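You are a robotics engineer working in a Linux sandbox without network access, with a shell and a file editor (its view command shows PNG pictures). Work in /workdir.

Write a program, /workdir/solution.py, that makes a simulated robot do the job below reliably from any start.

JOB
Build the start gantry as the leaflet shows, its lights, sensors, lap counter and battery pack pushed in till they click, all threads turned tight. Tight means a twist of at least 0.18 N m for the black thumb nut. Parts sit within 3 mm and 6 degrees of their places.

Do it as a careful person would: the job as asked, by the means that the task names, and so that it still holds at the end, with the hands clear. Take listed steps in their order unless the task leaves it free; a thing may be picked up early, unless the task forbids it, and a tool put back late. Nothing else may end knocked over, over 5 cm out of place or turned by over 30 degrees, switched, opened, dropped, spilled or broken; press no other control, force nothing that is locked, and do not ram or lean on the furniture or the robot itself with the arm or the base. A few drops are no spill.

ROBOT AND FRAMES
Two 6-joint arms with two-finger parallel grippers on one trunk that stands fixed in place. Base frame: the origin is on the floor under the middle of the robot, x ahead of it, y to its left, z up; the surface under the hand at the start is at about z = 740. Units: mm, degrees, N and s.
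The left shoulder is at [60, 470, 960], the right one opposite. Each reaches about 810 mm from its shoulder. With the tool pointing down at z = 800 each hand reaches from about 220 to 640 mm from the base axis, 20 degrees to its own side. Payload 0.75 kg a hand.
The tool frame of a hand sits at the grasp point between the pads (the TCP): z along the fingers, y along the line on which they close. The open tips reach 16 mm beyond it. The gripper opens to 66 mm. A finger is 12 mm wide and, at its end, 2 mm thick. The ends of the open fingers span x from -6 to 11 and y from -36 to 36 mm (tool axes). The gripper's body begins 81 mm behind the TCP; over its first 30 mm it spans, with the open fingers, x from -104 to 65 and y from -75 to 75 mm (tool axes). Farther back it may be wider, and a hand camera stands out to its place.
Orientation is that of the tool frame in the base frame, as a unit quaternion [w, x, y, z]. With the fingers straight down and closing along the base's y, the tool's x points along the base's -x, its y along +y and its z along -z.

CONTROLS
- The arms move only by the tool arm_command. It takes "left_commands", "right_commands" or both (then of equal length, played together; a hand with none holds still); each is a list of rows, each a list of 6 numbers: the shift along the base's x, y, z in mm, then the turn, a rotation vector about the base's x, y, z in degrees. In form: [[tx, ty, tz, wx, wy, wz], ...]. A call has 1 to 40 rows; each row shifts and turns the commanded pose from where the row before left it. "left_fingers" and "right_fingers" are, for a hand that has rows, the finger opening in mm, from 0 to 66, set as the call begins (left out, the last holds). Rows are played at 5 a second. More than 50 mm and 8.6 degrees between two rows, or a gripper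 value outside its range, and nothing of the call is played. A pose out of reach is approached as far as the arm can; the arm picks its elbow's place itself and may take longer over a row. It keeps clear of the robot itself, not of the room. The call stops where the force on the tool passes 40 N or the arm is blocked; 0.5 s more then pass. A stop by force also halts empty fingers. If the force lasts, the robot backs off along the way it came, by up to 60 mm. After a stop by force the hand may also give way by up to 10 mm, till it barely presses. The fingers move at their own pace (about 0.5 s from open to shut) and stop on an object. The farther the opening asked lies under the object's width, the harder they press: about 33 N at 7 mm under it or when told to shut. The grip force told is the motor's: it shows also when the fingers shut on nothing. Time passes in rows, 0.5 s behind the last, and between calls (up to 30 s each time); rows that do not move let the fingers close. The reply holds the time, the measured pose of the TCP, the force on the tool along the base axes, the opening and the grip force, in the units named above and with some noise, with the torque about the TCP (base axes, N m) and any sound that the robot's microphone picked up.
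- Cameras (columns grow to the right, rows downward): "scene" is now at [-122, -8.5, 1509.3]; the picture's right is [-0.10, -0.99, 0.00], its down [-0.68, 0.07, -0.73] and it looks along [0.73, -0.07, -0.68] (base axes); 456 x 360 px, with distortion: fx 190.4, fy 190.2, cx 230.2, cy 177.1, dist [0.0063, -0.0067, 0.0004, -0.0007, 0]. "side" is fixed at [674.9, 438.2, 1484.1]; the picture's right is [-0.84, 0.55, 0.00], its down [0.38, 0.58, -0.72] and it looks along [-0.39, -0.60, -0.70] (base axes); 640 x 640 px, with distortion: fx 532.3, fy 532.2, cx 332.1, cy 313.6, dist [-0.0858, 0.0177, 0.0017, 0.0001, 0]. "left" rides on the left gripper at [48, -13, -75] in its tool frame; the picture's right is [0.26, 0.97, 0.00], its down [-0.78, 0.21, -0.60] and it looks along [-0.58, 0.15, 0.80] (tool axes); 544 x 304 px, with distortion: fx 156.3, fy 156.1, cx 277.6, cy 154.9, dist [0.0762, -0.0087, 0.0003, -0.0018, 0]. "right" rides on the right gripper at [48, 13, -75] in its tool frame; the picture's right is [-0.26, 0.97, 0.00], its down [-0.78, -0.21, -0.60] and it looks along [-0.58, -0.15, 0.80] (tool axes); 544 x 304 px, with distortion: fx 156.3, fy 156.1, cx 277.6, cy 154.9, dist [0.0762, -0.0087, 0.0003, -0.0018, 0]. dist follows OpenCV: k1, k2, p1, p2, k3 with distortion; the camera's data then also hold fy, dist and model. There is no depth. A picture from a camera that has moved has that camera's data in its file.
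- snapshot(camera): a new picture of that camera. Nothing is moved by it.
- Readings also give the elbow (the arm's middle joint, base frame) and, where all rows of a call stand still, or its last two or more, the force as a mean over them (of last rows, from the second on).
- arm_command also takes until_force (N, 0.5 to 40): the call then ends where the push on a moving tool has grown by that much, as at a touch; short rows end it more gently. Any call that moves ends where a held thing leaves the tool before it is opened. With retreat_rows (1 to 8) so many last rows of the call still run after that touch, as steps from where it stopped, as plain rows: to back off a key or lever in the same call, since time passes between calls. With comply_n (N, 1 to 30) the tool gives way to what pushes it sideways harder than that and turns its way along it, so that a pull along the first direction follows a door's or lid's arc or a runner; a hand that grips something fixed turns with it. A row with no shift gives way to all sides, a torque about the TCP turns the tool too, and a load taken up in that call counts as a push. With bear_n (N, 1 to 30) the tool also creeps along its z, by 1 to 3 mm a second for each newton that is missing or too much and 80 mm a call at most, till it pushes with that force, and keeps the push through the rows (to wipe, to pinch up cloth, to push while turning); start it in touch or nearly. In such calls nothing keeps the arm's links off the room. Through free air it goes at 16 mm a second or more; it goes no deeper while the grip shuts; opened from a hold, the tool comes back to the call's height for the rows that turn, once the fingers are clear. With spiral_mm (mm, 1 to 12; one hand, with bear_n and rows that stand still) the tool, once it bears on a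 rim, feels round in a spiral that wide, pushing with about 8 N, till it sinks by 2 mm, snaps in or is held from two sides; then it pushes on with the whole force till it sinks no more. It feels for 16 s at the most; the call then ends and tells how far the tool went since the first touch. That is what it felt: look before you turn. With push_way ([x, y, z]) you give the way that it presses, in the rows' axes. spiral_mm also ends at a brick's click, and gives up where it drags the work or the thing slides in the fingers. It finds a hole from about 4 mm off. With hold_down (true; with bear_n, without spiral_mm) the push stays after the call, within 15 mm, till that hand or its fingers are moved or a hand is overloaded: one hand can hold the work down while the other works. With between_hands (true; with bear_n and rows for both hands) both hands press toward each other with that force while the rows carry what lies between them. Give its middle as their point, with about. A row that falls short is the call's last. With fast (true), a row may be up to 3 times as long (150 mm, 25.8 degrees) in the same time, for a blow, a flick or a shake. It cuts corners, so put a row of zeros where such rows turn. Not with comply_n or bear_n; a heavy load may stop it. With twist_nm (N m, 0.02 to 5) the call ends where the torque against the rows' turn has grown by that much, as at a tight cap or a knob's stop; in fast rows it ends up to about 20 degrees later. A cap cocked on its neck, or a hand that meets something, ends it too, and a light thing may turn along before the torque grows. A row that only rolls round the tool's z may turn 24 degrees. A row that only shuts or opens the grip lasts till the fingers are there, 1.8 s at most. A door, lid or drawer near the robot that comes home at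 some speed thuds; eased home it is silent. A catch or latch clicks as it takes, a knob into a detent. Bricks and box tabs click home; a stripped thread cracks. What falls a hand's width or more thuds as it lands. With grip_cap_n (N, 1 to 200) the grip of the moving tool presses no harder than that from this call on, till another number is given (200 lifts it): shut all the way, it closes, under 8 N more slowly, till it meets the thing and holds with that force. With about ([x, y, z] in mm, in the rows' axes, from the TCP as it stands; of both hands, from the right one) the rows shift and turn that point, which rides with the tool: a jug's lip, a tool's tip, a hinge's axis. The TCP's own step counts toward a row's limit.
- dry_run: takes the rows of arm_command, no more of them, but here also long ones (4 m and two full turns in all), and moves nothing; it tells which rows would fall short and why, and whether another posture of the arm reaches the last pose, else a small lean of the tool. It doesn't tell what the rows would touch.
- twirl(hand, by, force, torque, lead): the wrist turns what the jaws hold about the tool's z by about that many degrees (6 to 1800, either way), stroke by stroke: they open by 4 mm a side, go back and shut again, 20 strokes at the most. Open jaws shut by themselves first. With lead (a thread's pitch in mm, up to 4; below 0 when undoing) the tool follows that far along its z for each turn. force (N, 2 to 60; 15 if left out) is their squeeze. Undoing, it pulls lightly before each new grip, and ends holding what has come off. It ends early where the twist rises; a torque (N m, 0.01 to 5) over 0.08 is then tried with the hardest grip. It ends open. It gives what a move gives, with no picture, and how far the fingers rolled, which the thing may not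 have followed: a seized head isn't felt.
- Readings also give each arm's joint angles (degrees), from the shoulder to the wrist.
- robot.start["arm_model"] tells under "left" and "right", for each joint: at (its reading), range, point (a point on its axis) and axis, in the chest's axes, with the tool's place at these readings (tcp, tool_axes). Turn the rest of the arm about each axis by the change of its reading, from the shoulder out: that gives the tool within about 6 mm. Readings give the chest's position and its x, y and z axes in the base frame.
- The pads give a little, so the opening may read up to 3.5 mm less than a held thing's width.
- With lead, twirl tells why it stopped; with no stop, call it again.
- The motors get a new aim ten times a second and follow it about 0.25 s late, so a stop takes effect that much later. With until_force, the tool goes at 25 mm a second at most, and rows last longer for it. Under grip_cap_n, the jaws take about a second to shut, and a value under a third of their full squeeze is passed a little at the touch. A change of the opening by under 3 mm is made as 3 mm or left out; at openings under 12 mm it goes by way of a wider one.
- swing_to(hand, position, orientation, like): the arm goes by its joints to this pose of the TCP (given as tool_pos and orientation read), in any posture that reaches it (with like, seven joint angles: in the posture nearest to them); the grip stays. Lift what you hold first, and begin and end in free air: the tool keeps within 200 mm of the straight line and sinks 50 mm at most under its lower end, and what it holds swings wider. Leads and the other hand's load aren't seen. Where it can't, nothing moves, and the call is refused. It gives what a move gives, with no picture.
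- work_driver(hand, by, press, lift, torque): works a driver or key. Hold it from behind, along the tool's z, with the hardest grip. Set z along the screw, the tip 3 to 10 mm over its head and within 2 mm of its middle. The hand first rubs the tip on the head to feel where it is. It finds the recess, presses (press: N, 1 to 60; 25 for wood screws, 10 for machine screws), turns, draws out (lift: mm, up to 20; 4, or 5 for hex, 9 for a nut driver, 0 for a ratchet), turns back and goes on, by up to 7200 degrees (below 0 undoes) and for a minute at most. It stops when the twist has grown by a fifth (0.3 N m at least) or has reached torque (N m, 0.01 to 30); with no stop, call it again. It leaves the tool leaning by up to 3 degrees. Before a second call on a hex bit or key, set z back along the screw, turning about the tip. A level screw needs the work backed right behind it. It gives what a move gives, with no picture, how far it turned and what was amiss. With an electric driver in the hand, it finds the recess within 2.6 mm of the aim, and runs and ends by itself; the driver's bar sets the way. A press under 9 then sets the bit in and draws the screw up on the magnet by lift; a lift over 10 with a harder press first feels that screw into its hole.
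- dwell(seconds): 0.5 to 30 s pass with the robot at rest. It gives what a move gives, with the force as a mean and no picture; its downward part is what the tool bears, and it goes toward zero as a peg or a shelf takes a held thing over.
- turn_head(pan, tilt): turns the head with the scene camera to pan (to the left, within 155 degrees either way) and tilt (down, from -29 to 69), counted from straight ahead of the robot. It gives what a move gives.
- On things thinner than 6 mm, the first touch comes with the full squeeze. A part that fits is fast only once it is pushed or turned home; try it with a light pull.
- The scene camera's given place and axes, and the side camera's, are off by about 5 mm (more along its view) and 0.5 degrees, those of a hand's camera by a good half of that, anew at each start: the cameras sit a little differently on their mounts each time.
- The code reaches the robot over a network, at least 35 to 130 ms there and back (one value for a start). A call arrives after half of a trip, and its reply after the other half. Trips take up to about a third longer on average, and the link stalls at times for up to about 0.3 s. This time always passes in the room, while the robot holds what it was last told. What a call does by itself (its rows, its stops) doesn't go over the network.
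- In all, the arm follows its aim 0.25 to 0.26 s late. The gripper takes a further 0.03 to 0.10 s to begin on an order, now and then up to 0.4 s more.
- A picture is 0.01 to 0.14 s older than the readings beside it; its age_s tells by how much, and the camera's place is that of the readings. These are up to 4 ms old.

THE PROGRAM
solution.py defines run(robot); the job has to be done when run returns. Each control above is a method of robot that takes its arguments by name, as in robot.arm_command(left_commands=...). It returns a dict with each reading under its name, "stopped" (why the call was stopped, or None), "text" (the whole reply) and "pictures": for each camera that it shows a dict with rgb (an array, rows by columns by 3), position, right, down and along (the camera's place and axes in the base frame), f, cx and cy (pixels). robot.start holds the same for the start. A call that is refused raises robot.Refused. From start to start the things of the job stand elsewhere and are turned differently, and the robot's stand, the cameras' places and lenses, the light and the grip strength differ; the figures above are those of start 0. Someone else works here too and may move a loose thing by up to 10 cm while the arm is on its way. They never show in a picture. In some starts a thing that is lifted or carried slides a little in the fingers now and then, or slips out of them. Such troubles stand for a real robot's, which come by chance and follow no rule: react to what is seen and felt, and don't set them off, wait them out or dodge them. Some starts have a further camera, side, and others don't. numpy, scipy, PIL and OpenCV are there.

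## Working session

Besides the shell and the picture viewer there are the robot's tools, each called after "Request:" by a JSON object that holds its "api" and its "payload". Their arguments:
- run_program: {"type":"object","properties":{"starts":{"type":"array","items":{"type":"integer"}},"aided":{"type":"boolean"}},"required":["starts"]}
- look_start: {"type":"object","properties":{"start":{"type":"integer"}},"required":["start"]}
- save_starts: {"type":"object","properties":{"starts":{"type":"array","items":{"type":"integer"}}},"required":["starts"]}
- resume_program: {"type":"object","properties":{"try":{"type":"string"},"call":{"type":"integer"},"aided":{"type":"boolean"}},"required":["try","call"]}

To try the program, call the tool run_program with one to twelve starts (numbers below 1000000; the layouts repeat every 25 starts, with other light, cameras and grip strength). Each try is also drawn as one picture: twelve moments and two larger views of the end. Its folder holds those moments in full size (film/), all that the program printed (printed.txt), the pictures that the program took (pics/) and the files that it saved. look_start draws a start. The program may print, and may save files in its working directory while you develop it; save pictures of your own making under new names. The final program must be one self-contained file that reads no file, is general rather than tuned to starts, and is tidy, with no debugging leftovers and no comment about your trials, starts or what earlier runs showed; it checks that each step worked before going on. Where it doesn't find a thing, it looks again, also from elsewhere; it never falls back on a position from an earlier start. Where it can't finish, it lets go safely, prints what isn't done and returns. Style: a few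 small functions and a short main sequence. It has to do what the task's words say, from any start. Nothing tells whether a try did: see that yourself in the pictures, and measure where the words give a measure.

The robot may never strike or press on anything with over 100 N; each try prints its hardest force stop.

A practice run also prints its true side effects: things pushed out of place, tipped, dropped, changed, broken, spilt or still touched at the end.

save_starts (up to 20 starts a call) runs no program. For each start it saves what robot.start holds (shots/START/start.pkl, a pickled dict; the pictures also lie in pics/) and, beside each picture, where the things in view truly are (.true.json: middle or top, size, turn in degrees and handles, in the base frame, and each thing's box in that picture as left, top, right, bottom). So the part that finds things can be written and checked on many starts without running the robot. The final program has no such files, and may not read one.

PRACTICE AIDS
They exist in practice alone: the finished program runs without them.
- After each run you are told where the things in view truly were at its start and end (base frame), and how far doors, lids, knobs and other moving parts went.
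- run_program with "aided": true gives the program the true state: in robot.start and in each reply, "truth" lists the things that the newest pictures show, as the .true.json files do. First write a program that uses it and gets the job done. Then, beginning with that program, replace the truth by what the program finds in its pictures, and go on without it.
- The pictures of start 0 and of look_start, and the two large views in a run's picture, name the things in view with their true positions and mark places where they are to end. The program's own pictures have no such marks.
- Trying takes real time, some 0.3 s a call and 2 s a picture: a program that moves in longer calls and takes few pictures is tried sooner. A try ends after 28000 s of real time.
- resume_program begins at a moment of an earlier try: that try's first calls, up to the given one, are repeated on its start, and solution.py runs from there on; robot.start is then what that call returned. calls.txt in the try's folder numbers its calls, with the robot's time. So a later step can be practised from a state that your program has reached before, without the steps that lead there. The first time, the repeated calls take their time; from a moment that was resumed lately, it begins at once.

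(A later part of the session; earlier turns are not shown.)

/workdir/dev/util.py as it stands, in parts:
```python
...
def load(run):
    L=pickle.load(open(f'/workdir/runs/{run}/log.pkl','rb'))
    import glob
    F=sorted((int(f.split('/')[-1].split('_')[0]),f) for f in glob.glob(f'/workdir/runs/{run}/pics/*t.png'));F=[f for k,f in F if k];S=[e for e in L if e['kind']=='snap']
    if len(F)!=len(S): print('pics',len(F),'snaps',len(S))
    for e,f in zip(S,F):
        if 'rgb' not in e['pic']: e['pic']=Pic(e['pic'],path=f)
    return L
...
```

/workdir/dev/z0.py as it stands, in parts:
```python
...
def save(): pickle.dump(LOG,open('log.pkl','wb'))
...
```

Request:
{"api": "run_program", "payload": {"starts": [360,361,363,364,365,366,367,368,369,381]}}

```text
start 360: the program ran to its end; ended at 2018 s after 976 calls; force stops 0; side effects: none; picture: runs/041_start360/film.png
truly, at the start (base frame, mm): gantry beam middle [267.0, -69.0, 748.0], turned -78.0 degrees; gantry post middle [526.0, 142.0, 793.0], turned -131.0 degrees; gantry post middle [330.0, 219.0, 793.0], turned -84.0 degrees; black thumb nut middle [300.0, 133.0, 747.0], turned 50.0 degrees; black thumb nut middle [620.0, 195.0, 747.0], turned 46.0 degrees; lane sensor middle [483.0, -404.0, 750.0], turned -21.0 degrees; lane sensor middle [399.0, -449.0, 750.0], turned 64.0 degrees; red start light middle [270.0, -449.0, 752.0], turned 163.0 degrees; yellow start light middle [350.0, -484.0, 752.0], turned -165.0 degrees; green start light middle [243.0, -315.0, 752.0], turned -160.0 degrees; lap counter middle [481.0, -331.0, 751.0], turned 151.0 degrees; battery pack middle [476.0, -481.0, 749.0], turned 93.0 degrees; start line base middle [435.0, -65.0, 753.0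], turned -90.0 degrees; leaflet middle [626.0, -285.0, 873.0], turned -90.0 degrees
truly, at the end (base frame, mm): gantry beam middle [461.0, -65.0, 834.0], turned -90.0 degrees; gantry post middle [461.0, -214.0, 799.0], turned 89.0 degrees; gantry post middle [460.0, 85.0, 799.0], turned -1.0 degrees; black thumb nut middle [460.0, 85.0, 849.0], turned -15.0 degrees; black thumb nut middle [461.0, -214.0, 849.0], turned 170.0 degrees; lane sensor middle [462.0, -153.0, 839.0], turned 179.0 degrees; lane sensor middle [461.0, 23.0, 839.0], turned -167.0 degrees; red start light middle [461.0, -25.0, 851.0], turned -122.0 degrees; yellow start light middle [461.0, -65.0, 851.0], turned 172.0 degrees; green start light middle [461.0, -105.0, 851.0], turned -153.0 degrees; lap counter middle [403.0, 75.0, 770.0], turned -90.0 degrees; battery pack middle [403.0, -213.0, 771.0], turned 89.0 degrees; leaflet middle [626.0, -285.0, 873.0], turned -90.0 degrees
The start gantry is built.

start 361: the program ran to its end; ended at 2114 s after 1062 calls; force stops 0; side effects: none; picture: runs/041_start361/film.png
truly, at the start (base frame, mm): gantry beam middle [291.0, -157.0, 748.0], turned -108.0 degrees; gantry post middle [318.0, 93.0, 793.0], turned -117.0 degrees; gantry post middle [321.0, 194.0, 793.0], turned -57.0 degrees; black thumb nut middle [267.0, 176.0, 747.0], turned -117.0 degrees; black thumb nut middle [451.0, 185.0, 747.0], turned 147.0 degrees; lane sensor middle [572.0, -78.0, 750.0], turned -91.0 degrees; lane sensor middle [496.0, -432.0, 750.0], turned 74.0 degrees; red start light middle [316.0, -471.0, 752.0], turned 72.0 degrees; yellow start light middle [255.0, -381.0, 752.0], turned 80.0 degrees; green start light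 middle [344.0, -518.0, 752.0], turned -54.0 degrees; lap counter middle [485.0, -334.0, 751.0], turned -164.0 degrees; battery pack middle [426.0, -515.0, 749.0], turned -39.0 degrees; start line base middle [435.0, -115.0, 753.0], turned -90.0 degrees; leaflet middle [637.0, -334.0, 873.0], turned -89.0 degrees
truly, at the end (base frame, mm): gantry beam middle [460.0, -115.0, 834.0], turned -90.0 degrees; gantry post middle [460.0, 35.0, 799.0], turned -91.0 degrees; gantry post middle [460.0, -265.0, 799.0], turned 88.0 degrees; black thumb nut middle [460.0, -265.0, 849.0], turned -154.0 degrees; black thumb nut middle [460.0, 35.0, 849.0], turned 28.0 degrees; lane sensor middle [460.0, -27.0, 839.0], turned -151.0 degrees; lane sensor middle [461.0, -203.0, 839.0], turned 127.0 degrees; red start light middle [460.0, -75.0, 851.0], turned 153.0 degrees; yellow start light middle [461.0, -115.0, 851.0], turned 169.0 degrees; green start light middle [461.0, -155.0, 851.0], turned -166.0 degrees; lap counter middle [402.0, 25.0, 770.0], turned -90.0 degrees; battery pack middle [402.0, -263.0, 771.0], turned 90.0 degrees; leaflet middle [637.0, -334.0, 873.0], turned -89.0 degrees
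truly, parts that move: pedal bin lid turns from 0 (shut) to 94 (open) degrees: -0 at the start, -0 to -0 on the way, -0 at the end
Trying again, because the lane sensor is not where it was.
Trying again, because the lane sensor is not where it was.
The start gantry is built.

start 363: the program ran to its end; ended at 1987 s after 993 calls; force stops 0; side effects: none; picture: runs/041_start363/film.png
truly, at the start (base frame, mm): gantry beam middle [268.0, -1.0, 748.0], turned 93.0 degrees; gantry post middle [373.0, 149.0, 793.0], turned -89.0 degrees; gantry post middle [531.0, 275.0, 793.0], turned -54.0 degrees; black thumb nut middle [357.0, 231.0, 747.0], turned 26.0 degrees; black thumb nut middle [489.0, 172.0, 747.0], turned -120.0 degrees; lane sensor middle [481.0, -376.0, 750.0], turned 32.0 degrees; lane sensor middle [496.0, -297.0, 750.0], turned 29.0 degrees; red start light middle [464.0, -449.0, 752.0], turned -17.0 degrees; yellow start light middle [388.0, -449.0, 752.0], turned -33.0 degrees; green start light middle [409.0, -292.0, 766.0], turned -106.0 degrees; lap counter middle [249.0, -418.0, 749.0], turned 84.0 degrees; battery pack middle [262.0, -224.0, 749.0], turned -4.0 degrees; leaflet middle [632.0, -293.0, 873.0], turned -91.0 degrees; start line base middle [435.0, -65.0, 753.0], turned -90.0 degrees
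truly, at the end (base frame, mm): gantry beam middle [461.0, -65.0, 834.0], turned -90.0 degrees; gantry post middle [461.0, 85.0, 799.0], turned 89.0 degrees; gantry post middle [461.0, -215.0, 799.0], turned 179.0 degrees; black thumb nut middle [461.0, -215.0, 849.0], turned -13.0 degrees; black thumb nut middle [461.0, 85.0, 849.0], turned -115.0 degrees; lane sensor middle [461.0, -153.0, 839.0], turned 178.0 degrees; lane sensor middle [461.0, 23.0, 839.0], turned -168.0 degrees; red start light middle [461.0, -25.0, 851.0], turned -151.0 degrees; yellow start light middle [461.0, -65.0, 851.0], turned -164.0 degrees; green start light middle [461.0, -105.0, 851.0], turned -11.0 degrees; lap counter middle [403.0, 75.0, 770.0], turned -89.0 degrees; battery pack middle [403.0, -213.0, 770.0], turned 90.0 degrees; leaflet middle [632.0, -293.0, 873.0], turned -91.0 degrees
truly, parts that move: pedal bin lid turns from 0 (shut) to 94 (open) degrees: -0 at the start, -0 to -0 on the way, -0 at the end
Trying again, because the green light is not where it was.
Trying again, because the lap counter is not where it was.
The start gantry is built.

start 364: the program ran to its end; ended at 2142 s after 1102 calls; force stops 0; side effects: none; picture: runs/041_start364/film.png
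truly, at the start (base frame, mm): gantry beam middle [342.0, -20.0, 748.0], turned -96.0 degrees; gantry post middle [597.0, 137.0, 793.0], turned -118.0 degrees; gantry post middle [498.0, 264.0, 793.0], turned -101.0 degrees; black thumb nut middle [298.0, 226.0, 747.0], turned 133.0 degrees; black thumb nut middle [489.0, 146.0, 747.0], turned 6.0 degrees; lane sensor middle [319.0, -412.0, 750.0], turned -20.0 degrees; lane sensor middle [492.0, -473.0, 750.0], turned 142.0 degrees; red start light middle [464.0, -263.0, 752.0], turned 93.0 degrees; yellow start light middle [522.0, -321.0, 752.0], turned 1.0 degrees; green start light middle [309.0, -328.0, 752.0], turned 118.0 degrees; lap counter middle [296.0, -256.0, 749.0], turned -170.0 degrees; battery pack middle [424.0, -478.0, 749.0], turned 7.0 degrees; leaflet middle [668.0, -272.0, 873.0], turned -90.0 degrees; start line base middle [485.0, -65.0, 753.0], turned -90.0 degrees
truly, at the end (base frame, mm): gantry beam middle [511.0, -65.0, 834.0], turned -90.0 degrees; gantry post middle [511.0, -215.0, 799.0], turned -1.0 degrees; gantry post middle [511.0, 84.0, 799.0], turned 89.0 degrees; black thumb nut middle [511.0, 84.0, 849.0], turned -125.0 degrees; black thumb nut middle [511.0, -215.0, 849.0], turned -140.0 degrees; lane sensor middle [511.0, -153.0, 839.0], turned 147.0 degrees; lane sensor middle [511.0, 23.0, 839.0], turned -166.0 degrees; red start light middle [511.0, -25.0, 851.0], turned 139.0 degrees; yellow start light middle [511.0, -65.0, 851.0], turned 159.0 degrees; green start light middle [511.0, -105.0, 851.0], turned 168.0 degrees; lap counter middle [453.0, 75.0, 770.0], turned -90.0 degrees; battery pack middle [452.0, -213.0, 771.0], turned 90.0 degrees
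truly, parts that move: pedal bin lid turns from 0 (shut) to 94 (open) degrees: -0 at the start, -0 to -0 on the way, -0 at the end
Trying again, because the lap counter does not go home.
The start gantry is built.

start 365: the program ran to its end; ended at 778 s after 291 calls; force stops 0; side effects: none; picture: runs/041_start365/film.png
truly, at the start (base frame, mm): gantry beam middle [309.0, -46.0, 748.0], turned -88.0 degrees; gantry post middle [528.0, 166.0, 793.0], turned -125.0 degrees; gantry post middle [352.0, 173.0, 793.0], turned -103.0 degrees; black thumb nut middle [401.0, 161.0, 747.0], turned 39.0 degrees; black thumb nut middle [286.0, 187.0, 747.0], turned -6.0 degrees; lane sensor middle [426.0, -541.0, 750.0], turned -151.0 degrees; lane sensor middle [250.0, 19.0, 750.0], turned -107.0 degrees; red start light middle [379.0, -433.0, 752.0], turned -118.0 degrees; yellow start light middle [402.0, -488.0, 752.0], turned 2.0 degrees; green start light middle [491.0, -452.0, 752.0], turned -104.0 degrees; lap counter middle [469.0, -375.0, 752.0], turned 137.0 degrees; battery pack middle [244.0, -288.0, 749.0], turned -50.0 degrees; start line base middle [435.0, -65.0, 753.0], turned -90.0 degrees; leaflet middle [632.0, -289.0, 873.0], turned -90.0 degrees
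truly, at the end (base frame, mm): gantry beam middle [309.0, -46.0, 748.0], turned -88.0 degrees; gantry post middle [528.0, 166.0, 793.0], turned -125.0 degrees; gantry post middle [338.0, 254.0, 751.0], turned -30.0 degrees; black thumb nut middle [401.0, 161.0, 747.0], turned 39.0 degrees; black thumb nut middle [286.0, 187.0, 747.0], turned -6.0 degrees; lane sensor middle [426.0, -541.0, 750.0], turned -151.0 degrees; lane sensor middle [250.0, 19.0, 750.0], turned -107.0 degrees; red start light middle [379.0, -433.0, 752.0], turned -118.0 degrees; yellow start light middle [402.0, -488.0, 752.0], turned 2.0 degrees; green start light middle [491.0, -452.0, 752.0], turned -104.0 degrees; lap counter middle [469.0, -375.0, 752.0], turned 137.0 degrees; battery pack middle [244.0, -288.0, 749.0], turned -50.0 degrees; leaflet middle [632.0, -289.0, 873.0], turned -90.0 degrees
truly, parts that move: pedal bin lid turns from 0 (shut) to 94 (open) degrees: -0 at the start, -0 to -0 on the way, -0 at the end
Trying again, because the post has slipped out of the fingers.
Trying again, because the base is not where it was.
Trying again, because the base is not where it was.
Trying again, because the base is not where it was.
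Trying again, because the base is not where it was.
Trying again, because the base is not where it was.
Trying again, because the base is not where it was.
Trying again, because the base is not where it was.
Trying again, because the base is not where it was.
Trying again, because the base is not where it was.
Trying again, because the base is not where it was.
Stopped because the base is not where it was. Not done: post, post, beam, thumb nut, thumb nut, lane sensor, lane sensor, red light, yellow light, green light, lap counter, battery pack

start 366: the program ran to its end; ended at 2100 s after 1012 calls; force stops 0; side effects: none; picture: runs/041_start366/film.png
truly, at the start (base frame, mm): gantry beam middle [328.0, 33.0, 748.0], turned -96.0 degrees; gantry post middle [546.0, 197.0, 793.0], turned -58.0 degrees; gantry post middle [417.0, 269.0, 793.0], turned -93.0 degrees; black thumb nut middle [582.0, 149.0, 747.0], turned -92.0 degrees; black thumb nut middle [335.0, 245.0, 747.0], turned -179.0 degrees; lane sensor middle [255.0, -151.0, 750.0], turned 17.0 degrees; lane sensor middle [266.0, -270.0, 750.0], turned 48.0 degrees; red start light middle [426.0, -450.0, 752.0], turned -35.0 degrees; yellow start light middle [444.0, -356.0, 756.0], turned -41.0 degrees; green start light middle [375.0, -369.0, 773.0], turned -125.0 degrees; lap counter middle [469.0, -284.0, 752.0], turned -158.0 degrees; battery pack middle [492.0, -380.0, 749.0], turned 169.0 degrees; leaflet middle [626.0, -285.0, 873.0], turned -90.0 degrees; start line base middle [435.0, -65.0, 753.0], turned -90.0 degrees
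truly, at the end (base frame, mm): gantry beam middle [461.0, -65.0, 834.0], turned -90.0 degrees; gantry post middle [461.0, 85.0, 799.0], turned 179.0 degrees; gantry post middle [461.0, -215.0, 799.0], turned 0.0 degrees; black thumb nut middle [461.0, -215.0, 849.0], turned -107.0 degrees; black thumb nut middle [461.0, 85.0, 849.0], turned -86.0 degrees; lane sensor middle [462.0, -153.0, 839.0], turned -164.0 degrees; lane sensor middle [461.0, 23.0, 839.0], turned -150.0 degrees; red start light middle [461.0, -25.0, 851.0], turned 177.0 degrees; yellow start light middle [461.0, -65.0, 851.0], turned -179.0 degrees; green start light middle [462.0, -105.0, 851.0], turned 72.0 degrees; lap counter middle [403.0, 75.0, 770.0], turned -90.0 degrees; battery pack middle [403.0, -213.0, 770.0], turned 90.0 degrees; leaflet middle [626.0, -285.0, 873.0], turned -90.0 degrees
truly, parts that move: pedal bin lid turns from 0 (shut) to 94 (open) degrees: -0 at the start, -0 to -0 on the way, -0 at the end
Trying again, because the lap counter is not where it was.
The start gantry is built.

start 367: the program ran to its end; ended at 2048 s after 992 calls; force stops 0; side effects: none; picture: runs/041_start367/film.png
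truly, at the start (base frame, mm): gantry beam middle [294.0, -25.0, 748.0], turned 86.0 degrees; gantry post middle [493.0, 144.0, 793.0], turned -64.0 degrees; gantry post middle [535.0, 251.0, 793.0], turned -57.0 degrees; black thumb nut middle [429.0, 199.0, 747.0], turned -14.0 degrees; black thumb nut middle [379.0, 262.0, 747.0], turned 45.0 degrees; lane sensor middle [254.0, -466.0, 750.0], turned -13.0 degrees; lane sensor middle [385.0, -505.0, 750.0], turned 89.0 degrees; red start light middle [502.0, -355.0, 752.0], turned 165.0 degrees; yellow start light middle [310.0, -234.0, 752.0], turned -92.0 degrees; green start light middle [232.0, -405.0, 752.0], turned 152.0 degrees; lap counter middle [251.0, -308.0, 749.0], turned -91.0 degrees; battery pack middle [481.0, -270.0, 749.0], turned -133.0 degrees; start line base middle [435.0, -65.0, 753.0], turned -90.0 degrees; leaflet middle [635.0, -307.0, 873.0], turned -89.0 degrees
truly, at the end (base frame, mm): gantry beam middle [461.0, -65.0, 834.0], turned -90.0 degrees; gantry post middle [461.0, -215.0, 799.0], turned 178.0 degrees; gantry post middle [461.0, 85.0, 799.0], turned -1.0 degrees; black thumb nut middle [461.0, -215.0, 849.0], turned 66.0 degrees; black thumb nut middle [461.0, 85.0, 849.0], turned 158.0 degrees; lane sensor middle [461.0, -153.0, 839.0], turned 116.0 degrees; lane sensor middle [461.0, 23.0, 839.0], turned -169.0 degrees; red start light middle [461.0, -25.0, 851.0], turned -169.0 degrees; yellow start light middle [461.0, -65.0, 851.0], turned 171.0 degrees; green start light middle [461.0, -105.0, 851.0], turned 162.0 degrees; lap counter middle [403.0, 75.0, 770.0], turned -90.0 degrees; battery pack middle [403.0, -213.0, 770.0], turned 89.0 degrees; leaflet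 middle [635.0, -307.0, 873.0], turned -89.0 degrees
truly, parts that move: pedal bin lid turns from 0 (shut) to 94 (open) degrees: -0 at the start, -0 to -0 on the way, -0 at the end
Trying again, because the lap counter is not where it was.
The start gantry is built.

start 368: the program ran to its end; ended at 2076 s after 1047 calls; force stops 0; side effects: none; picture: runs/041_start368/film.png
truly, at the start (base frame, mm): gantry beam middle [343.0, -59.0, 748.0], turned -90.0 degrees; gantry post middle [295.0, 46.0, 793.0], turned -119.0 degrees; gantry post middle [401.0, 181.0, 793.0], turned -103.0 degrees; black thumb nut middle [584.0, 148.0, 747.0], turned -108.0 degrees; black thumb nut middle [475.0, 268.0, 747.0], turned 168.0 degrees; lane sensor middle [249.0, -452.0, 750.0], turned -110.0 degrees; lane sensor middle [455.0, -441.0, 750.0], turned 107.0 degrees; red start light middle [280.0, -326.0, 752.0], turned 175.0 degrees; yellow start light middle [402.0, -481.0, 752.0], turned -94.0 degrees; green start light middle [373.0, -429.0, 752.0], turned -119.0 degrees; lap counter middle [481.0, -333.0, 751.0], turned -49.0 degrees; battery pack middle [267.0, -202.0, 749.0], turned 129.0 degrees; start line base middle [435.0, -65.0, 753.0], turned -90.0 degrees; leaflet middle [629.0, -255.0, 873.0], turned -90.0 degrees
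truly, at the end (base frame, mm): gantry beam middle [461.0, -66.0, 834.0], turned -90.0 degrees; gantry post middle [461.0, 84.0, 799.0], turned -91.0 degrees; gantry post middle [460.0, -215.0, 799.0], turned -1.0 degrees; black thumb nut middle [460.0, -215.0, 849.0], turned 81.0 degrees; black thumb nut middle [461.0, 84.0, 849.0], turned 104.0 degrees; lane sensor middle [461.0, -154.0, 839.0], turned 179.0 degrees; lane sensor middle [461.0, 22.0, 839.0], turned -168.0 degrees; red start light middle [461.0, -26.0, 851.0], turned -169.0 degrees; yellow start light middle [461.0, -66.0, 851.0], turned 179.0 degrees; green start light middle [461.0, -106.0, 851.0], turned -128.0 degrees; lap counter middle [403.0, 75.0, 770.0], turned -90.0 degrees; battery pack middle [402.0, -213.0, 771.0], turned 90.0 degrees; leaflet middle [629.0, -255.0, 873.0], turned -90.0 degrees
truly, parts that move: pedal bin lid turns from 0 (shut) to 94 (open) degrees: -0 at the start, -0 to -0 on the way, -0 at the end
Trying again, because the thumb nut is not where it was.
Trying again, because the green light is not where it was.
Trying again, because the lap counter is not where it was.
The start gantry is built.

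start 369: the program ran to its end; ended at 2337 s after 1215 calls; force stops 0; side effects: none; picture: runs/041_start369/film.png
truly, at the start (base frame, mm): gantry beam middle [433.0, -27.0, 748.0], turned 91.0 degrees; gantry post middle [524.0, 158.0, 793.0], turned -95.0 degrees; gantry post middle [647.0, 226.0, 793.0], turned -67.0 degrees; black thumb nut middle [470.0, 323.0, 747.0], turned 67.0 degrees; black thumb nut middle [369.0, 28.0, 747.0], turned -148.0 degrees; lane sensor middle [332.0, -35.0, 750.0], turned 174.0 degrees; lane sensor middle [343.0, -79.0, 750.0], turned 19.0 degrees; red start light middle [589.0, -418.0, 752.0], turned -110.0 degrees; yellow start light middle [538.0, -261.0, 752.0], turned 75.0 degrees; green start light middle [474.0, -426.0, 752.0], turned -69.0 degrees; lap counter middle [432.0, -491.0, 749.0], turned -96.0 degrees; battery pack middle [350.0, -238.0, 749.0], turned 103.0 degrees; start line base middle [535.0, -65.0, 753.0], turned -90.0 degrees
truly, at the end (base frame, mm): gantry beam middle [561.0, -64.0, 834.0], turned -90.0 degrees; gantry post middle [560.0, 85.0, 799.0], turned -1.0 degrees; gantry post middle [561.0, -215.0, 799.0], turned 89.0 degrees; black thumb nut middle [561.0, -215.0, 849.0], turned 107.0 degrees; black thumb nut middle [560.0, 85.0, 849.0], turned -46.0 degrees; lane sensor middle [560.0, 24.0, 839.0], turned -163.0 degrees; lane sensor middle [561.0, -152.0, 839.0], turned -179.0 degrees; red start light middle [561.0, -24.0, 851.0], turned -108.0 degrees; yellow start light middle [561.0, -64.0, 851.0], turned -34.0 degrees; green start light middle [561.0, -104.0, 851.0], turned -176.0 degrees; lap counter middle [502.0, 75.0, 770.0], turned -90.0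 degrees; battery pack middle [503.0, -212.0, 770.0], turned 90.0 degrees
truly, parts that move: pedal bin lid turns from 0 (shut) to 94 (open) degrees: -0 at the start, -0 to -0 on the way, -0 at the end
Trying again, because the battery pack is not where it was.
The start gantry is built.

start 381: the program ran to its end; ended at 2124 s after 1047 calls; force stops 0; side effects: none; picture: runs/041_start381/film.png
truly, at the start (base frame, mm): gantry beam middle [321.0, -87.0, 748.0], turned -98.0 degrees; gantry post middle [540.0, 123.0, 793.0], turned -57.0 degrees; gantry post middle [421.0, 258.0, 793.0], turned -80.0 degrees; black thumb nut middle [373.0, 190.0, 747.0], turned -92.0 degrees; black thumb nut middle [335.0, 281.0, 747.0], turned 11.0 degrees; lane sensor middle [269.0, -317.0, 750.0], turned -46.0 degrees; lane sensor middle [237.0, -120.0, 750.0], turned 61.0 degrees; red start light middle [276.0, -470.0, 752.0], turned 44.0 degrees; yellow start light middle [252.0, -230.0, 752.0], turned 162.0 degrees; green start light middle [470.0, -274.0, 752.0], turned 60.0 degrees; lap counter middle [489.0, -375.0, 749.0], turned -119.0 degrees; battery pack middle [241.0, -435.0, 749.0], turned 117.0 degrees; start line base middle [435.0, -65.0, 753.0], turned -90.0 degrees; leaflet middle [634.0, -246.0, 873.0], turned -91.0 degrees
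truly, at the end (base frame, mm): gantry beam middle [460.0, -65.0, 834.0], turned -90.0 degrees; gantry post middle [460.0, -215.0, 799.0], turned -1.0 degrees; gantry post middle [460.0, 85.0, 799.0], turned -91.0 degrees; black thumb nut middle [460.0, 85.0, 849.0], turned 145.0 degrees; black thumb nut middle [460.0, -215.0, 849.0], turned -140.0 degrees; lane sensor middle [460.0, 23.0, 839.0], turned 178.0 degrees; lane sensor middle [461.0, -153.0, 839.0], turned -162.0 degrees; red start light middle [460.0, -25.0, 851.0], turned -169.0 degrees; yellow start light middle [460.0, -65.0, 851.0], turned 153.0 degrees; green start light middle [461.0, -105.0, 851.0], turned -175.0 degrees; lap counter middle [402.0, 75.0, 770.0], turned -90.0 degrees; battery pack middle [403.0, -213.0, 770.0], turned 89.0 degrees
truly, parts that move: pedal bin lid turns from 0 (shut) to 94 (open) degrees: -0 at the start, -0 to -0 on the way, -0 at the end
Trying again, because the lap counter is not where it was.
Trying again, because the lap counter is not where it was.
The start gantry is built.
```

```bash
cd /workdir/runs/041_start365; python3 - <<'E'
import json,glob,numpy as np,os
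from PIL import Image, ImageDraw
fs=sorted(glob.glob('pics/*t.json'),key=lambda f:int(os.path.basename(f).split('_')[0]))
out=[];L=[]
for f in fs:
    n=int(os.path.basename(f).split('_')[0])
    if n>105:
        j=json.load(open(f));p,a=np.array(j['position']),np.array(j['along'])
        t=p+a*(p[2]-750)/max(-a[2],0.2);L.append(f[:-4]+'png')
        out.append('%d%s z%d>(%d,%d)'%(n,os.path.basename(f).split('_')[1][0],p[2],t[0],t[1]))
print('  '.join(out))
M=Image.new('RGB',(3*544,5*304))
for k,n in enumerate(L[:15]):
    i=Image.open(n).convert('RGB'); ImageDraw.Draw(i).text((4,4),n,fill=(255,0,0))
    M.paste(i,((k%3)*544,(k//3)*304))
M.save('/tmp/h365.png')
E
cd /workdir; sed -n '/^def sight_gantry/,/^def take_aim/p;/^def find_base/,/^# ---/p' solution.py; grep -n "class Lost" -A8 solution.py; grep -n "def move_base" -A9 solution.py;  grep -n "^BLURRED_BASE" -A5 solution.py
```

```text
107r z981>(313,-197)  111r z982>(310,-352)  114r z982>(458,-349)  118r z964>(608,-517)  121r z983>(458,-514)  124r z991>(314,-510)  128r z874>(489,-345)  135l z939>(359,128)  154l z923>(436,108)  159l z926>(423,175)  164l z904>(472,6)  167l z860>(397,15)  171l z886>(362,89)  179l z898>(354,29)  192l z838>(776,107)  199r z985>(460,-89)  206l z832>(750,102)  213r z983>(461,-92)  219l z833>(752,102)  226r z987>(463,-90)  233l z832>(748,105)  239r z985>(460,-90)  246l z827>(715,101)  253r z983>(458,-89)  259l z828>(721,99)  266r z986>(461,-90)  272l z828>(724,104)  279r z985>(462,-89)  285l z841>(789,109)  292r z985>(460,-92)  298l z839>(777,110)  305r z985>(460,-87)  311l z839>(778,107)  318r z985>(460,-90)  324l z837>(765,107)  330l z871>(358,302)
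def find_base(world):
    """Find the base again after it has been shifted."""
    views, steps = [], np.random.default_rng(0).uniform(-1, 1, (1500, 6)) * [110, 110, 0, 0, 0, 25]
    for _ in range(3):
        views += filter(None, [look_at(world, world.base.T[:3, 3], 280, 60, views)])
        if not views:
            break
        poses = nudged(world.base.T, steps)
        poses = poses[np.argsort(-match(BLURRED_BASE, poses, views, 4)[0])[:5]]
        world.move_base(climb(BLURRED_BASE, poses, views, [8, 8, 0, 0, 0, 3], 12)[0])
        motion, agreement = fit(world, [world.base], views, world.base.T, [6, 6, 1, 0.3, 0.3, 2], (6, 4, 2))
        if agreement > 0.5:
            return world.move_base(motion @ world.base.T)
    raise Lost(world.base)


# ---------------------------------------------------------------- planning the grasps
def sight_gantry(arm, view, place):
    """The base's pose as this picture shows it, at its best round that place on it."""
    world = arm.world
    beams = [part for part in world.parts if part.seat is not None and part.sort is BEAMS]
    held = [(arm.held.shape, arm.tool @ arm.grip)] if arm.held else []
    frame = pose(apply(world.base.T, place))
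    motion, agreement = fit(world, [world.base] + beams, [view], frame, [4, 4, 2, 0.5, 0.5, 1.5], (7, 4, 2, 2), held)
    if agreement < 0.4:
        raise Lost(world.base)
    if beams:
        camera, view.camera = view.camera, inv(motion) @ view.camera
        held = [(shape, inv(motion) @ T) for shape, T in held]
        spread = [1.5, 1.5, 0.3, 0.05, 0.05, 0.4]
        second, agreement = fit(world, beams if place[2] > 70 else [world.base], [view], frame, spread, (3, 2), held)
        view.camera, motion = camera, motion @ second
    base = motion @ world.base.T
    world.move_base(base, place)
    return base


def take_aim(arm, seat):
778:class Lost(Trouble):
779-    """A thing is not where it was thought to be."""
780-
781-    def __init__(self, thing, state='is not where it was'):
782-        super().__init__(f'the {thing.sort.name if thing.sort else "base"} {state}')
783-        thing.lost, thing.losses = True, thing.losses + 1
784-
785-
786-class Thing:
818:    def move_base(self, T, place=np.zeros(3)):
819-        """Note where the base is, with all that is built on it: level on the table, and with this place as in T."""
820-        turn = rot(heading(T[:3, 0]) * Z)
821-        self.base.T = pose([*(apply(T, place) - turn @ place)[:2], TABLE], turn)
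822-        for part in self.parts:
823-            if part.seat is not None:
824-                part.T = self.base.T @ part.seat
825-
826-
827-def hand_balls():
```

View /tmp/h365.png

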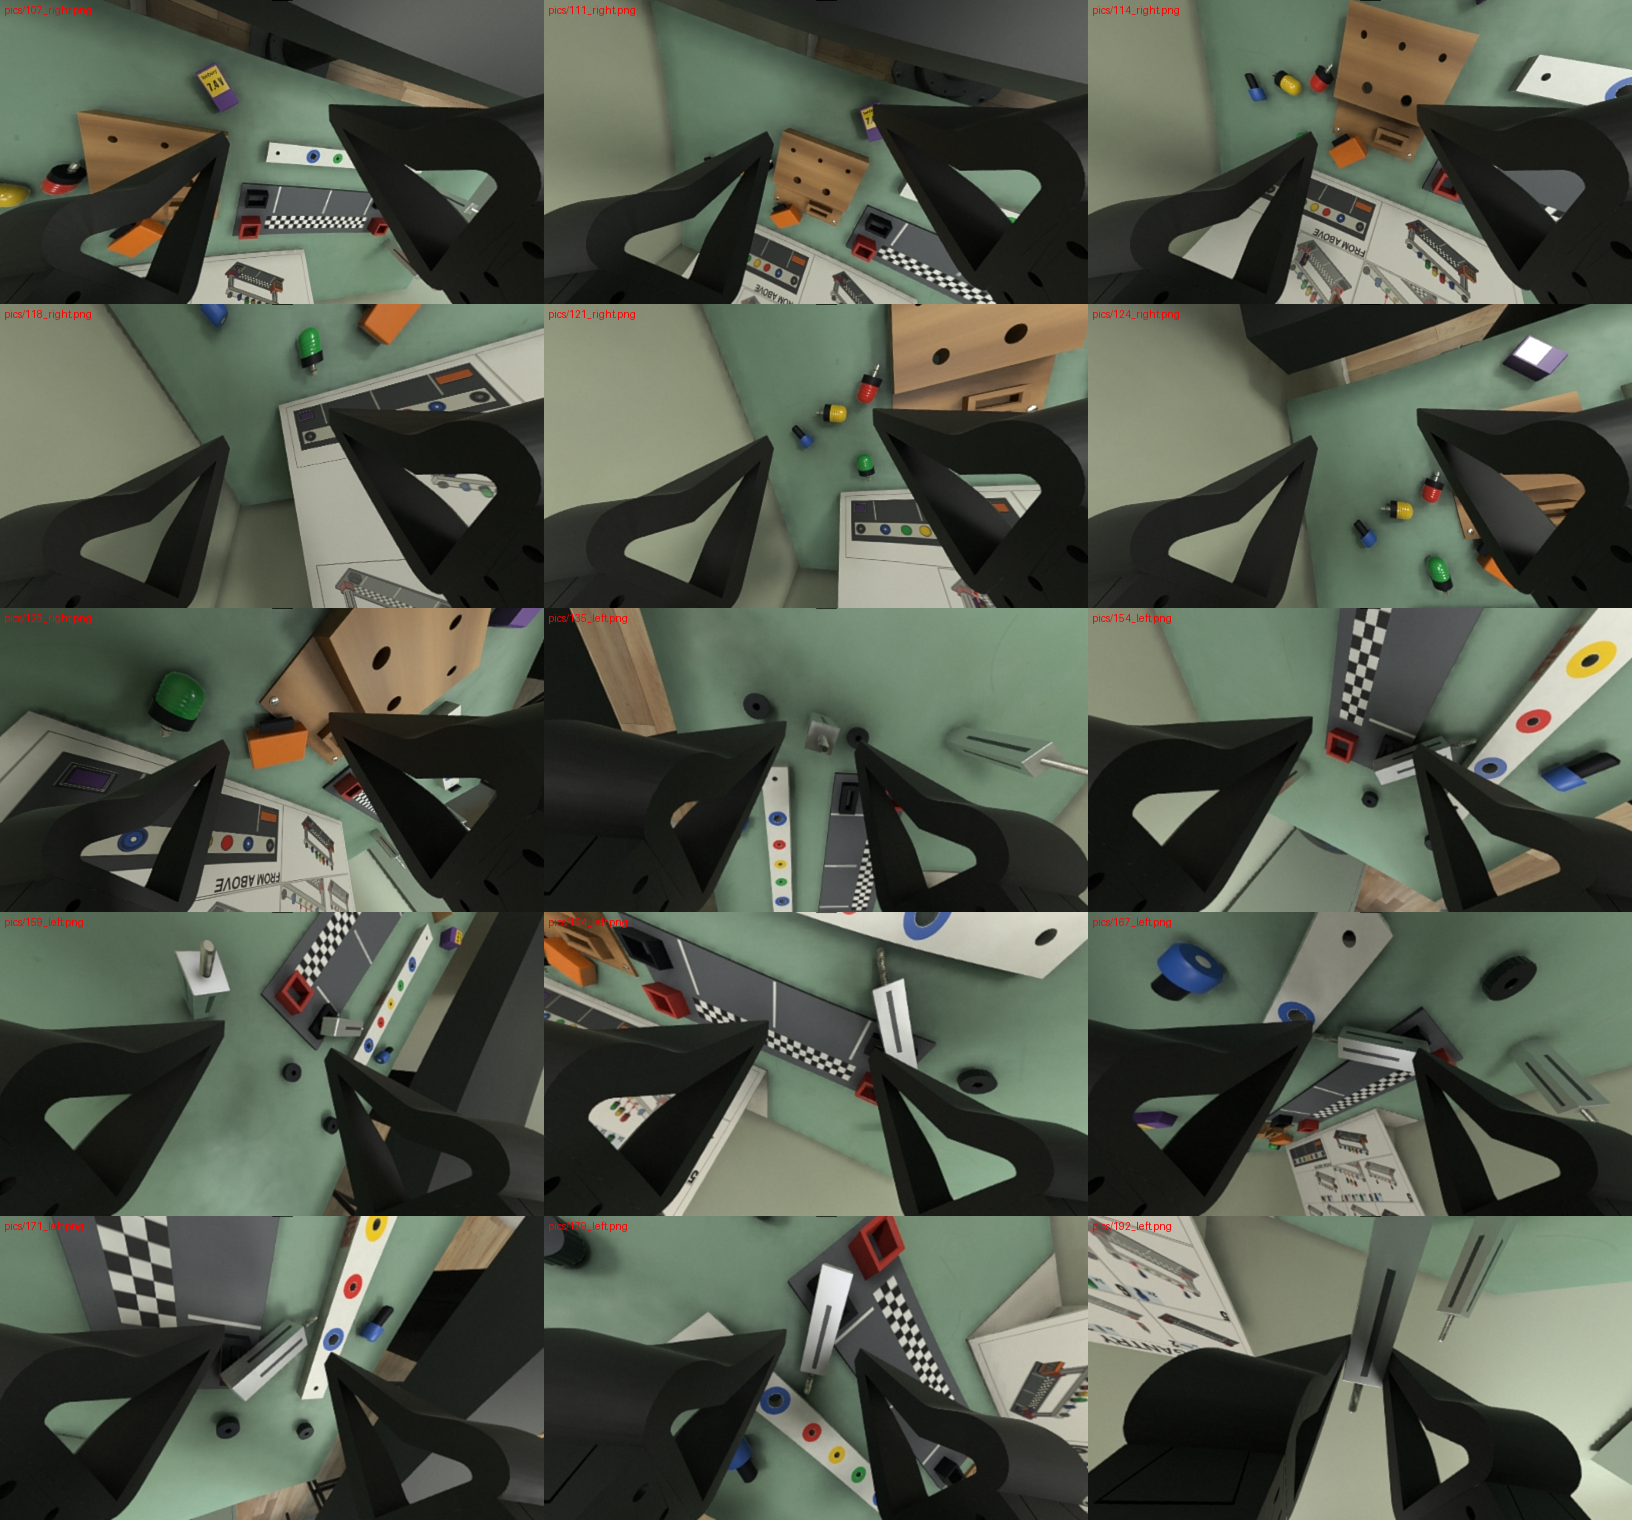

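```bash
cd /workdir; sed -n '/^def grasps/,/^def joints_for/p;/^def set_down/,/^def sight_gantry/p;/^def take_aim/,/^def feed/p' solution.py
```

```text
def grasps(sort):
    """The ways to hold a part: its poses in the tool's frame, the widths held, and their costs."""
    options = []
    for point, axis, width, cost in sort.holds:
        for sign, swing, depth in grid([1, -1], np.arange(0, 360, 15), [3, 7, 13]).reshape(-1, 3):
            y, z = sign * axis, rot(swing * axis) @ np.cross(axis, np.roll(axis.round(), 1))
            tool = pose(point, np.column_stack([np.cross(y, z), y, z])) @ pose(depth * Z - TIPS)
            options.append((inv(tool), width, cost + 0.012 * (13 - depth) ** 2))
    grips, widths, costs = map(np.array, zip(*options))
    free = crowding(hand_at(inv(grips), widths + SLACK), HAND[:, 3], [(sort.shape, pose())], 1) < 1
    return grips[free], widths[free], costs[free]


def effort(arm, tools, openings, things=None):
    """The cost of bringing the tool down to each pose. Without the things it is a quick estimate."""
    costs, shape = np.full(tools.shape[:-2], np.inf), tools.shape[:-2]
    fair = (tools[..., 2, 2] < -0.15) & (np.abs(tools[..., 2, 1]) < (0.65 if things else 0.14))
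    tools, openings = tools[fair], np.broadcast_to(openings, shape)[fair]
    if not len(tools):
        return costs
    q, sights = arm.flaws.joints(tools), unit(tools[:, :3, :3] @ arm.flaws.mount[:3, 3])
    cost = strain(q) + 2 * (1 + tools[:, 2, 2]) + 1.5 * (1 - sights[:, 2]) + 10 * tools[:, 2, 1] ** 2
    floor = pinch((tools[:, 2, :3] @ HAND[:, :3].T + tools[:, 2, 3:] - HAND[:, 3]).min(1) - TABLE, 5)
    if things:
        cost[floor > BLOCKED] = np.inf
        for height in (0, 12, 26, 45):
            left = np.flatnonzero(cost < 3 * BLOCKED)
            if len(left):
                q = arm.flaws.joints(raised(arm, tools[left], height))
                danger = risk(arm, np.nan_to_num(q), openings[left], things, 5)
                cost[left] += strain(q) / 4 + danger * (0.4 if height else 1)
        cost[cost > 3 * BLOCKED] = np.inf
        for failure in arm.world.failures:
            cost += 3 * np.exp(-((difference(tools, failure) / 25) ** 2).sum(1))
    costs[fair] = cost if things else cost + floor + 0.7
    return costs


def free_spots(world, things):
    """Near each of the depots, the spot on the table that has the most room round it."""
    low, high = world.bounds
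    xs, ys = np.arange(low[0] + 40, high[0] - 60, 12), np.arange(low[1] + 60, high[1] - 60, 12)
    spots = grid(xs, ys, TABLE + 5).reshape(-1, 3)
    behind, aside, _ = apply(inv(world.leaflet.T), spots).T
    spots = spots[(behind < 0) | (np.abs(aside) > 230)]
    narrow = crowding(spots[:, None], np.full(1, 18.0), things, 70)
    return [spots[np.argmin(narrow + (np.linalg.norm(spots[:, :2] - depot, axis=1) / 110) ** 2)] for depot in DEPOTS]


def placements(world, part):
    """Poses in which the part may be set down on free bits of the table, and their costs."""
    sort, things = part.sort, world.things(part) + world.room[:-1] + [(TRUNK, pose())]
    spots, poses, costs = free_spots(world, things), [], []
    for up, cost in sort.rests:
        headings = np.arange(0, 360 / len(sort.spins) if abs(up[2]) == 1 else 360, 45)
        for k, spot in enumerate(spots if cost < NEVER else []):
            turns = rot(np.outer(headings + 15 * (k % 3), Z)) @ align(up, Z)
            poses += list(resting(part.shape, turns, spot - turns @ part.shape.middle))
            costs += [cost] * len(turns)
    dots = apply(np.array(poses), part.shape.dots[::6])
    return np.array(poses), REGRASP + np.array(costs) + 4 * crowding(dots, np.zeros(dots.shape[1]), things, 18)


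def grasp_costs(world, sort, T, ways, things=None):
    """The cost of each of the ways to hold a part at that pose, for one arm after the other."""
    grips, widths, wear = ways
    tools = (T @ sort.spins)[:, None] @ inv(grips)
    return np.concatenate([effort(arm, tools, widths + SLACK, things).min(0) + wear / 2 for arm in world.arms])


def plan(world, part, goal, coming=()):
    """The first move on the cheapest way that brings the part to the goal, directly or by way of the table. With things
    `coming`, the way has to lead over a place that they will leave within reach.

    Returns the whole cost, the arm, the grip, the width held, and where to set the part down (None for the goal).
    """
    sort, things = part.sort, world.obstacles(part)
    grips, widths, wear = grasps(sort)
    carrier = [arm for arm in world.arms if arm.held]
    for arm in carrier:
        grips, widths, wear = np.vstack([grips, arm.grip[None]]), np.r_[widths, arm.width + 1], np.r_[wear, 0]

    def rate(T, things=None):
        return grasp_costs(world, sort, T, (grips, widths, wear), things)

    last = rate(goal, things)
    if carrier:
        first = np.full(len(last), np.inf)
        first[(world.arms.index(carrier[0]) + 1) * len(grips) - 1] = 0
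    else:
        first = rate(part.T, things)
    cost, grasp, target = (first + last).min(), (first + last).argmin(), None
    if coming or cost > first.min() + last.min() + REGRASP + 2 or last[grasp] > max(first[grasp], BLOCKED):
        poses, fees = placements(world, part)
        stops, exact = np.array([rate(T) for T in poses]), set()
        while True:
            route, cost = cheapest(first, stops, fees, last, int(bool(coming)))
            unsure = {stop for _, stop in route[:-1]} - exact
            if not unsure or np.isinf(cost):
                break
            for stop in unsure:
                stops[stop] = rate(poses[stop], things + list(coming))
            exact |= unsure
        grasp, target = route[0][0], poses[route[0][1]] if route[1:] else None
    return cost, world.arms[grasp // len(grips)], grips[grasp % len(grips)], widths[grasp % len(grips)], target


def cheapest(first, stops, fees, last, fewest):
    """The cheapest chain of (grasp, stop) pairs, given each grasp's cost at the start, at each stop and at the goal."""
    rests = [last]
    for _ in range(3):
        values = fees + (stops + rests[-1]).min(1)
        rests.append((stops + values[:, None]).min(0))
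    count = fewest + int(np.argmin([(first + rest).min() for rest in rests[fewest:]]))
    route, grasp = [], (first + rests[count]).argmin()
    cost = (first + rests[count])[grasp]
    for rest in rests[:count][::-1]:
        stop = (stops[:, grasp] + fees + (stops + rest).min(1)).argmin()
        route.append((grasp, stop))
        grasp = (stops[stop] + rest).argmin()
    return route + [(grasp, None)], cost


# ---------------------------------------------------------------- fine moves

def joints_for(arm, tools):
def set_down(arm, T):
    """Put the held part on the table."""
    T = best_spin(arm, arm.held, T, arm.grip, arm.width)
    approach(arm, T @ inv(arm.grip), 30)
    check_grip(arm, look(arm))
    tool = T @ inv(arm.grip)
    settle(arm, raised(arm, tool, 7), 4)
    sink(arm, raised(arm, tool, 7), raised(arm, tool, -3))
    if arm.tool[2, 3] > tool[2, 3] + 10:
        arm.world.failures.append(tool)
        raise Trouble(f'the {arm.held.sort.name} does not get down to the table')
    let_go(arm, T)


def put_aside(arm):
    """Put the held part on the handiest free bit of the table."""
    poses, fees = placements(arm.world, arm.held)
    tools = poses[:, None] @ arm.held.sort.spins @ inv(arm.grip)
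    set_down(arm, poses[np.argmin(fees + effort(arm, tools, arm.width + SLACK, arm.world.obstacles(arm.held)).min(1))])


# ---------------------------------------------------------------- putting in

def sight_gantry(arm, view, place):
def take_aim(arm, seat):
    """From a new picture: the held part's pose when it is in the seat, and how far above that its foot still is."""
    view = look(arm)
    check_grip(arm, view)
    goal, feet = sight_gantry(arm, view, seat[:3, 3]) @ seat, arm.held.shape.points
    misses = (apply(arm.held.T, feet) - apply(goal, feet))[feet[:, 2] < 0.5]
    return goal, misses[:, 2].max()


def feel_depth(arm, seat, depth):
    """How far the held nut is from where pictures show it: felt by resting it on the stud, beside its bore."""
    above = shifted(arm.world.base.T @ seat, (depth + 5) * Z + 6 * arm.tool[:3, 1]) @ inv(arm.grip)
    settle(arm, above, 2)
    sink(arm, above, shifted(above, -13 * Z))
    _, gap = take_aim(arm, seat)
    sight = arm.held.middle - (arm.tool @ arm.flaws.mount)[:3, 3]
    return sight / sight[2] * (depth - gap if abs(depth - gap) < 3.5 else 0)


def enter(arm, seat, depth):
    """Feel the held part's foot into a seat that deep. Returns the tool's poses: now, and with the part home."""
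    part = arm.held
    approach(arm, arm.world.base.T @ seat @ inv(arm.grip), depth + 25)
    goal, _ = take_aim(arm, seat)
    if part.quality < 0.42 - 0.08 * part.losses:
        put_aside(arm)
        raise Lost(part)
    error = feel_depth(arm, seat, depth) if part.sort is NUTS else 0 * Z
    for offset in [0 * X, 0 * X, *[1.5 * level(azimuth) for azimuth in (0, 180, 90, 270)]]:
        settle(arm, shifted(goal, (depth + 4) * Z + offset - error) @ inv(arm.grip), 1.5)
        goal, _ = take_aim(arm, seat)
        above = shifted(goal, (depth + 4) * Z + offset - error) @ inv(arm.grip)
        if np.abs(difference(above, arm.tool)[[0, 1, 5]] / [1, 1, 0.5]).max() > 0.6:
            settle(arm, above)
        probe = shifted(above, -10.5 * Z)
        sink(arm, above, probe)
        if arm.tool[2, 3] - probe[2, 3] > 2.5 or part.sort is BEAMS:
            wiggle(arm, probe)
        goal, gap = take_aim(arm, seat)
        if gap + error[2] < depth - 2:
            return probe, shifted(goal, -error) @ inv(arm.grip)
    glide(arm, shifted(above, 5 * Z), 3)
    arm.world.failures.append(goal @ inv(arm.grip))
    raise Trouble(f'the {part.sort.name} does not go in')


def feed(arm, tool, home):
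```

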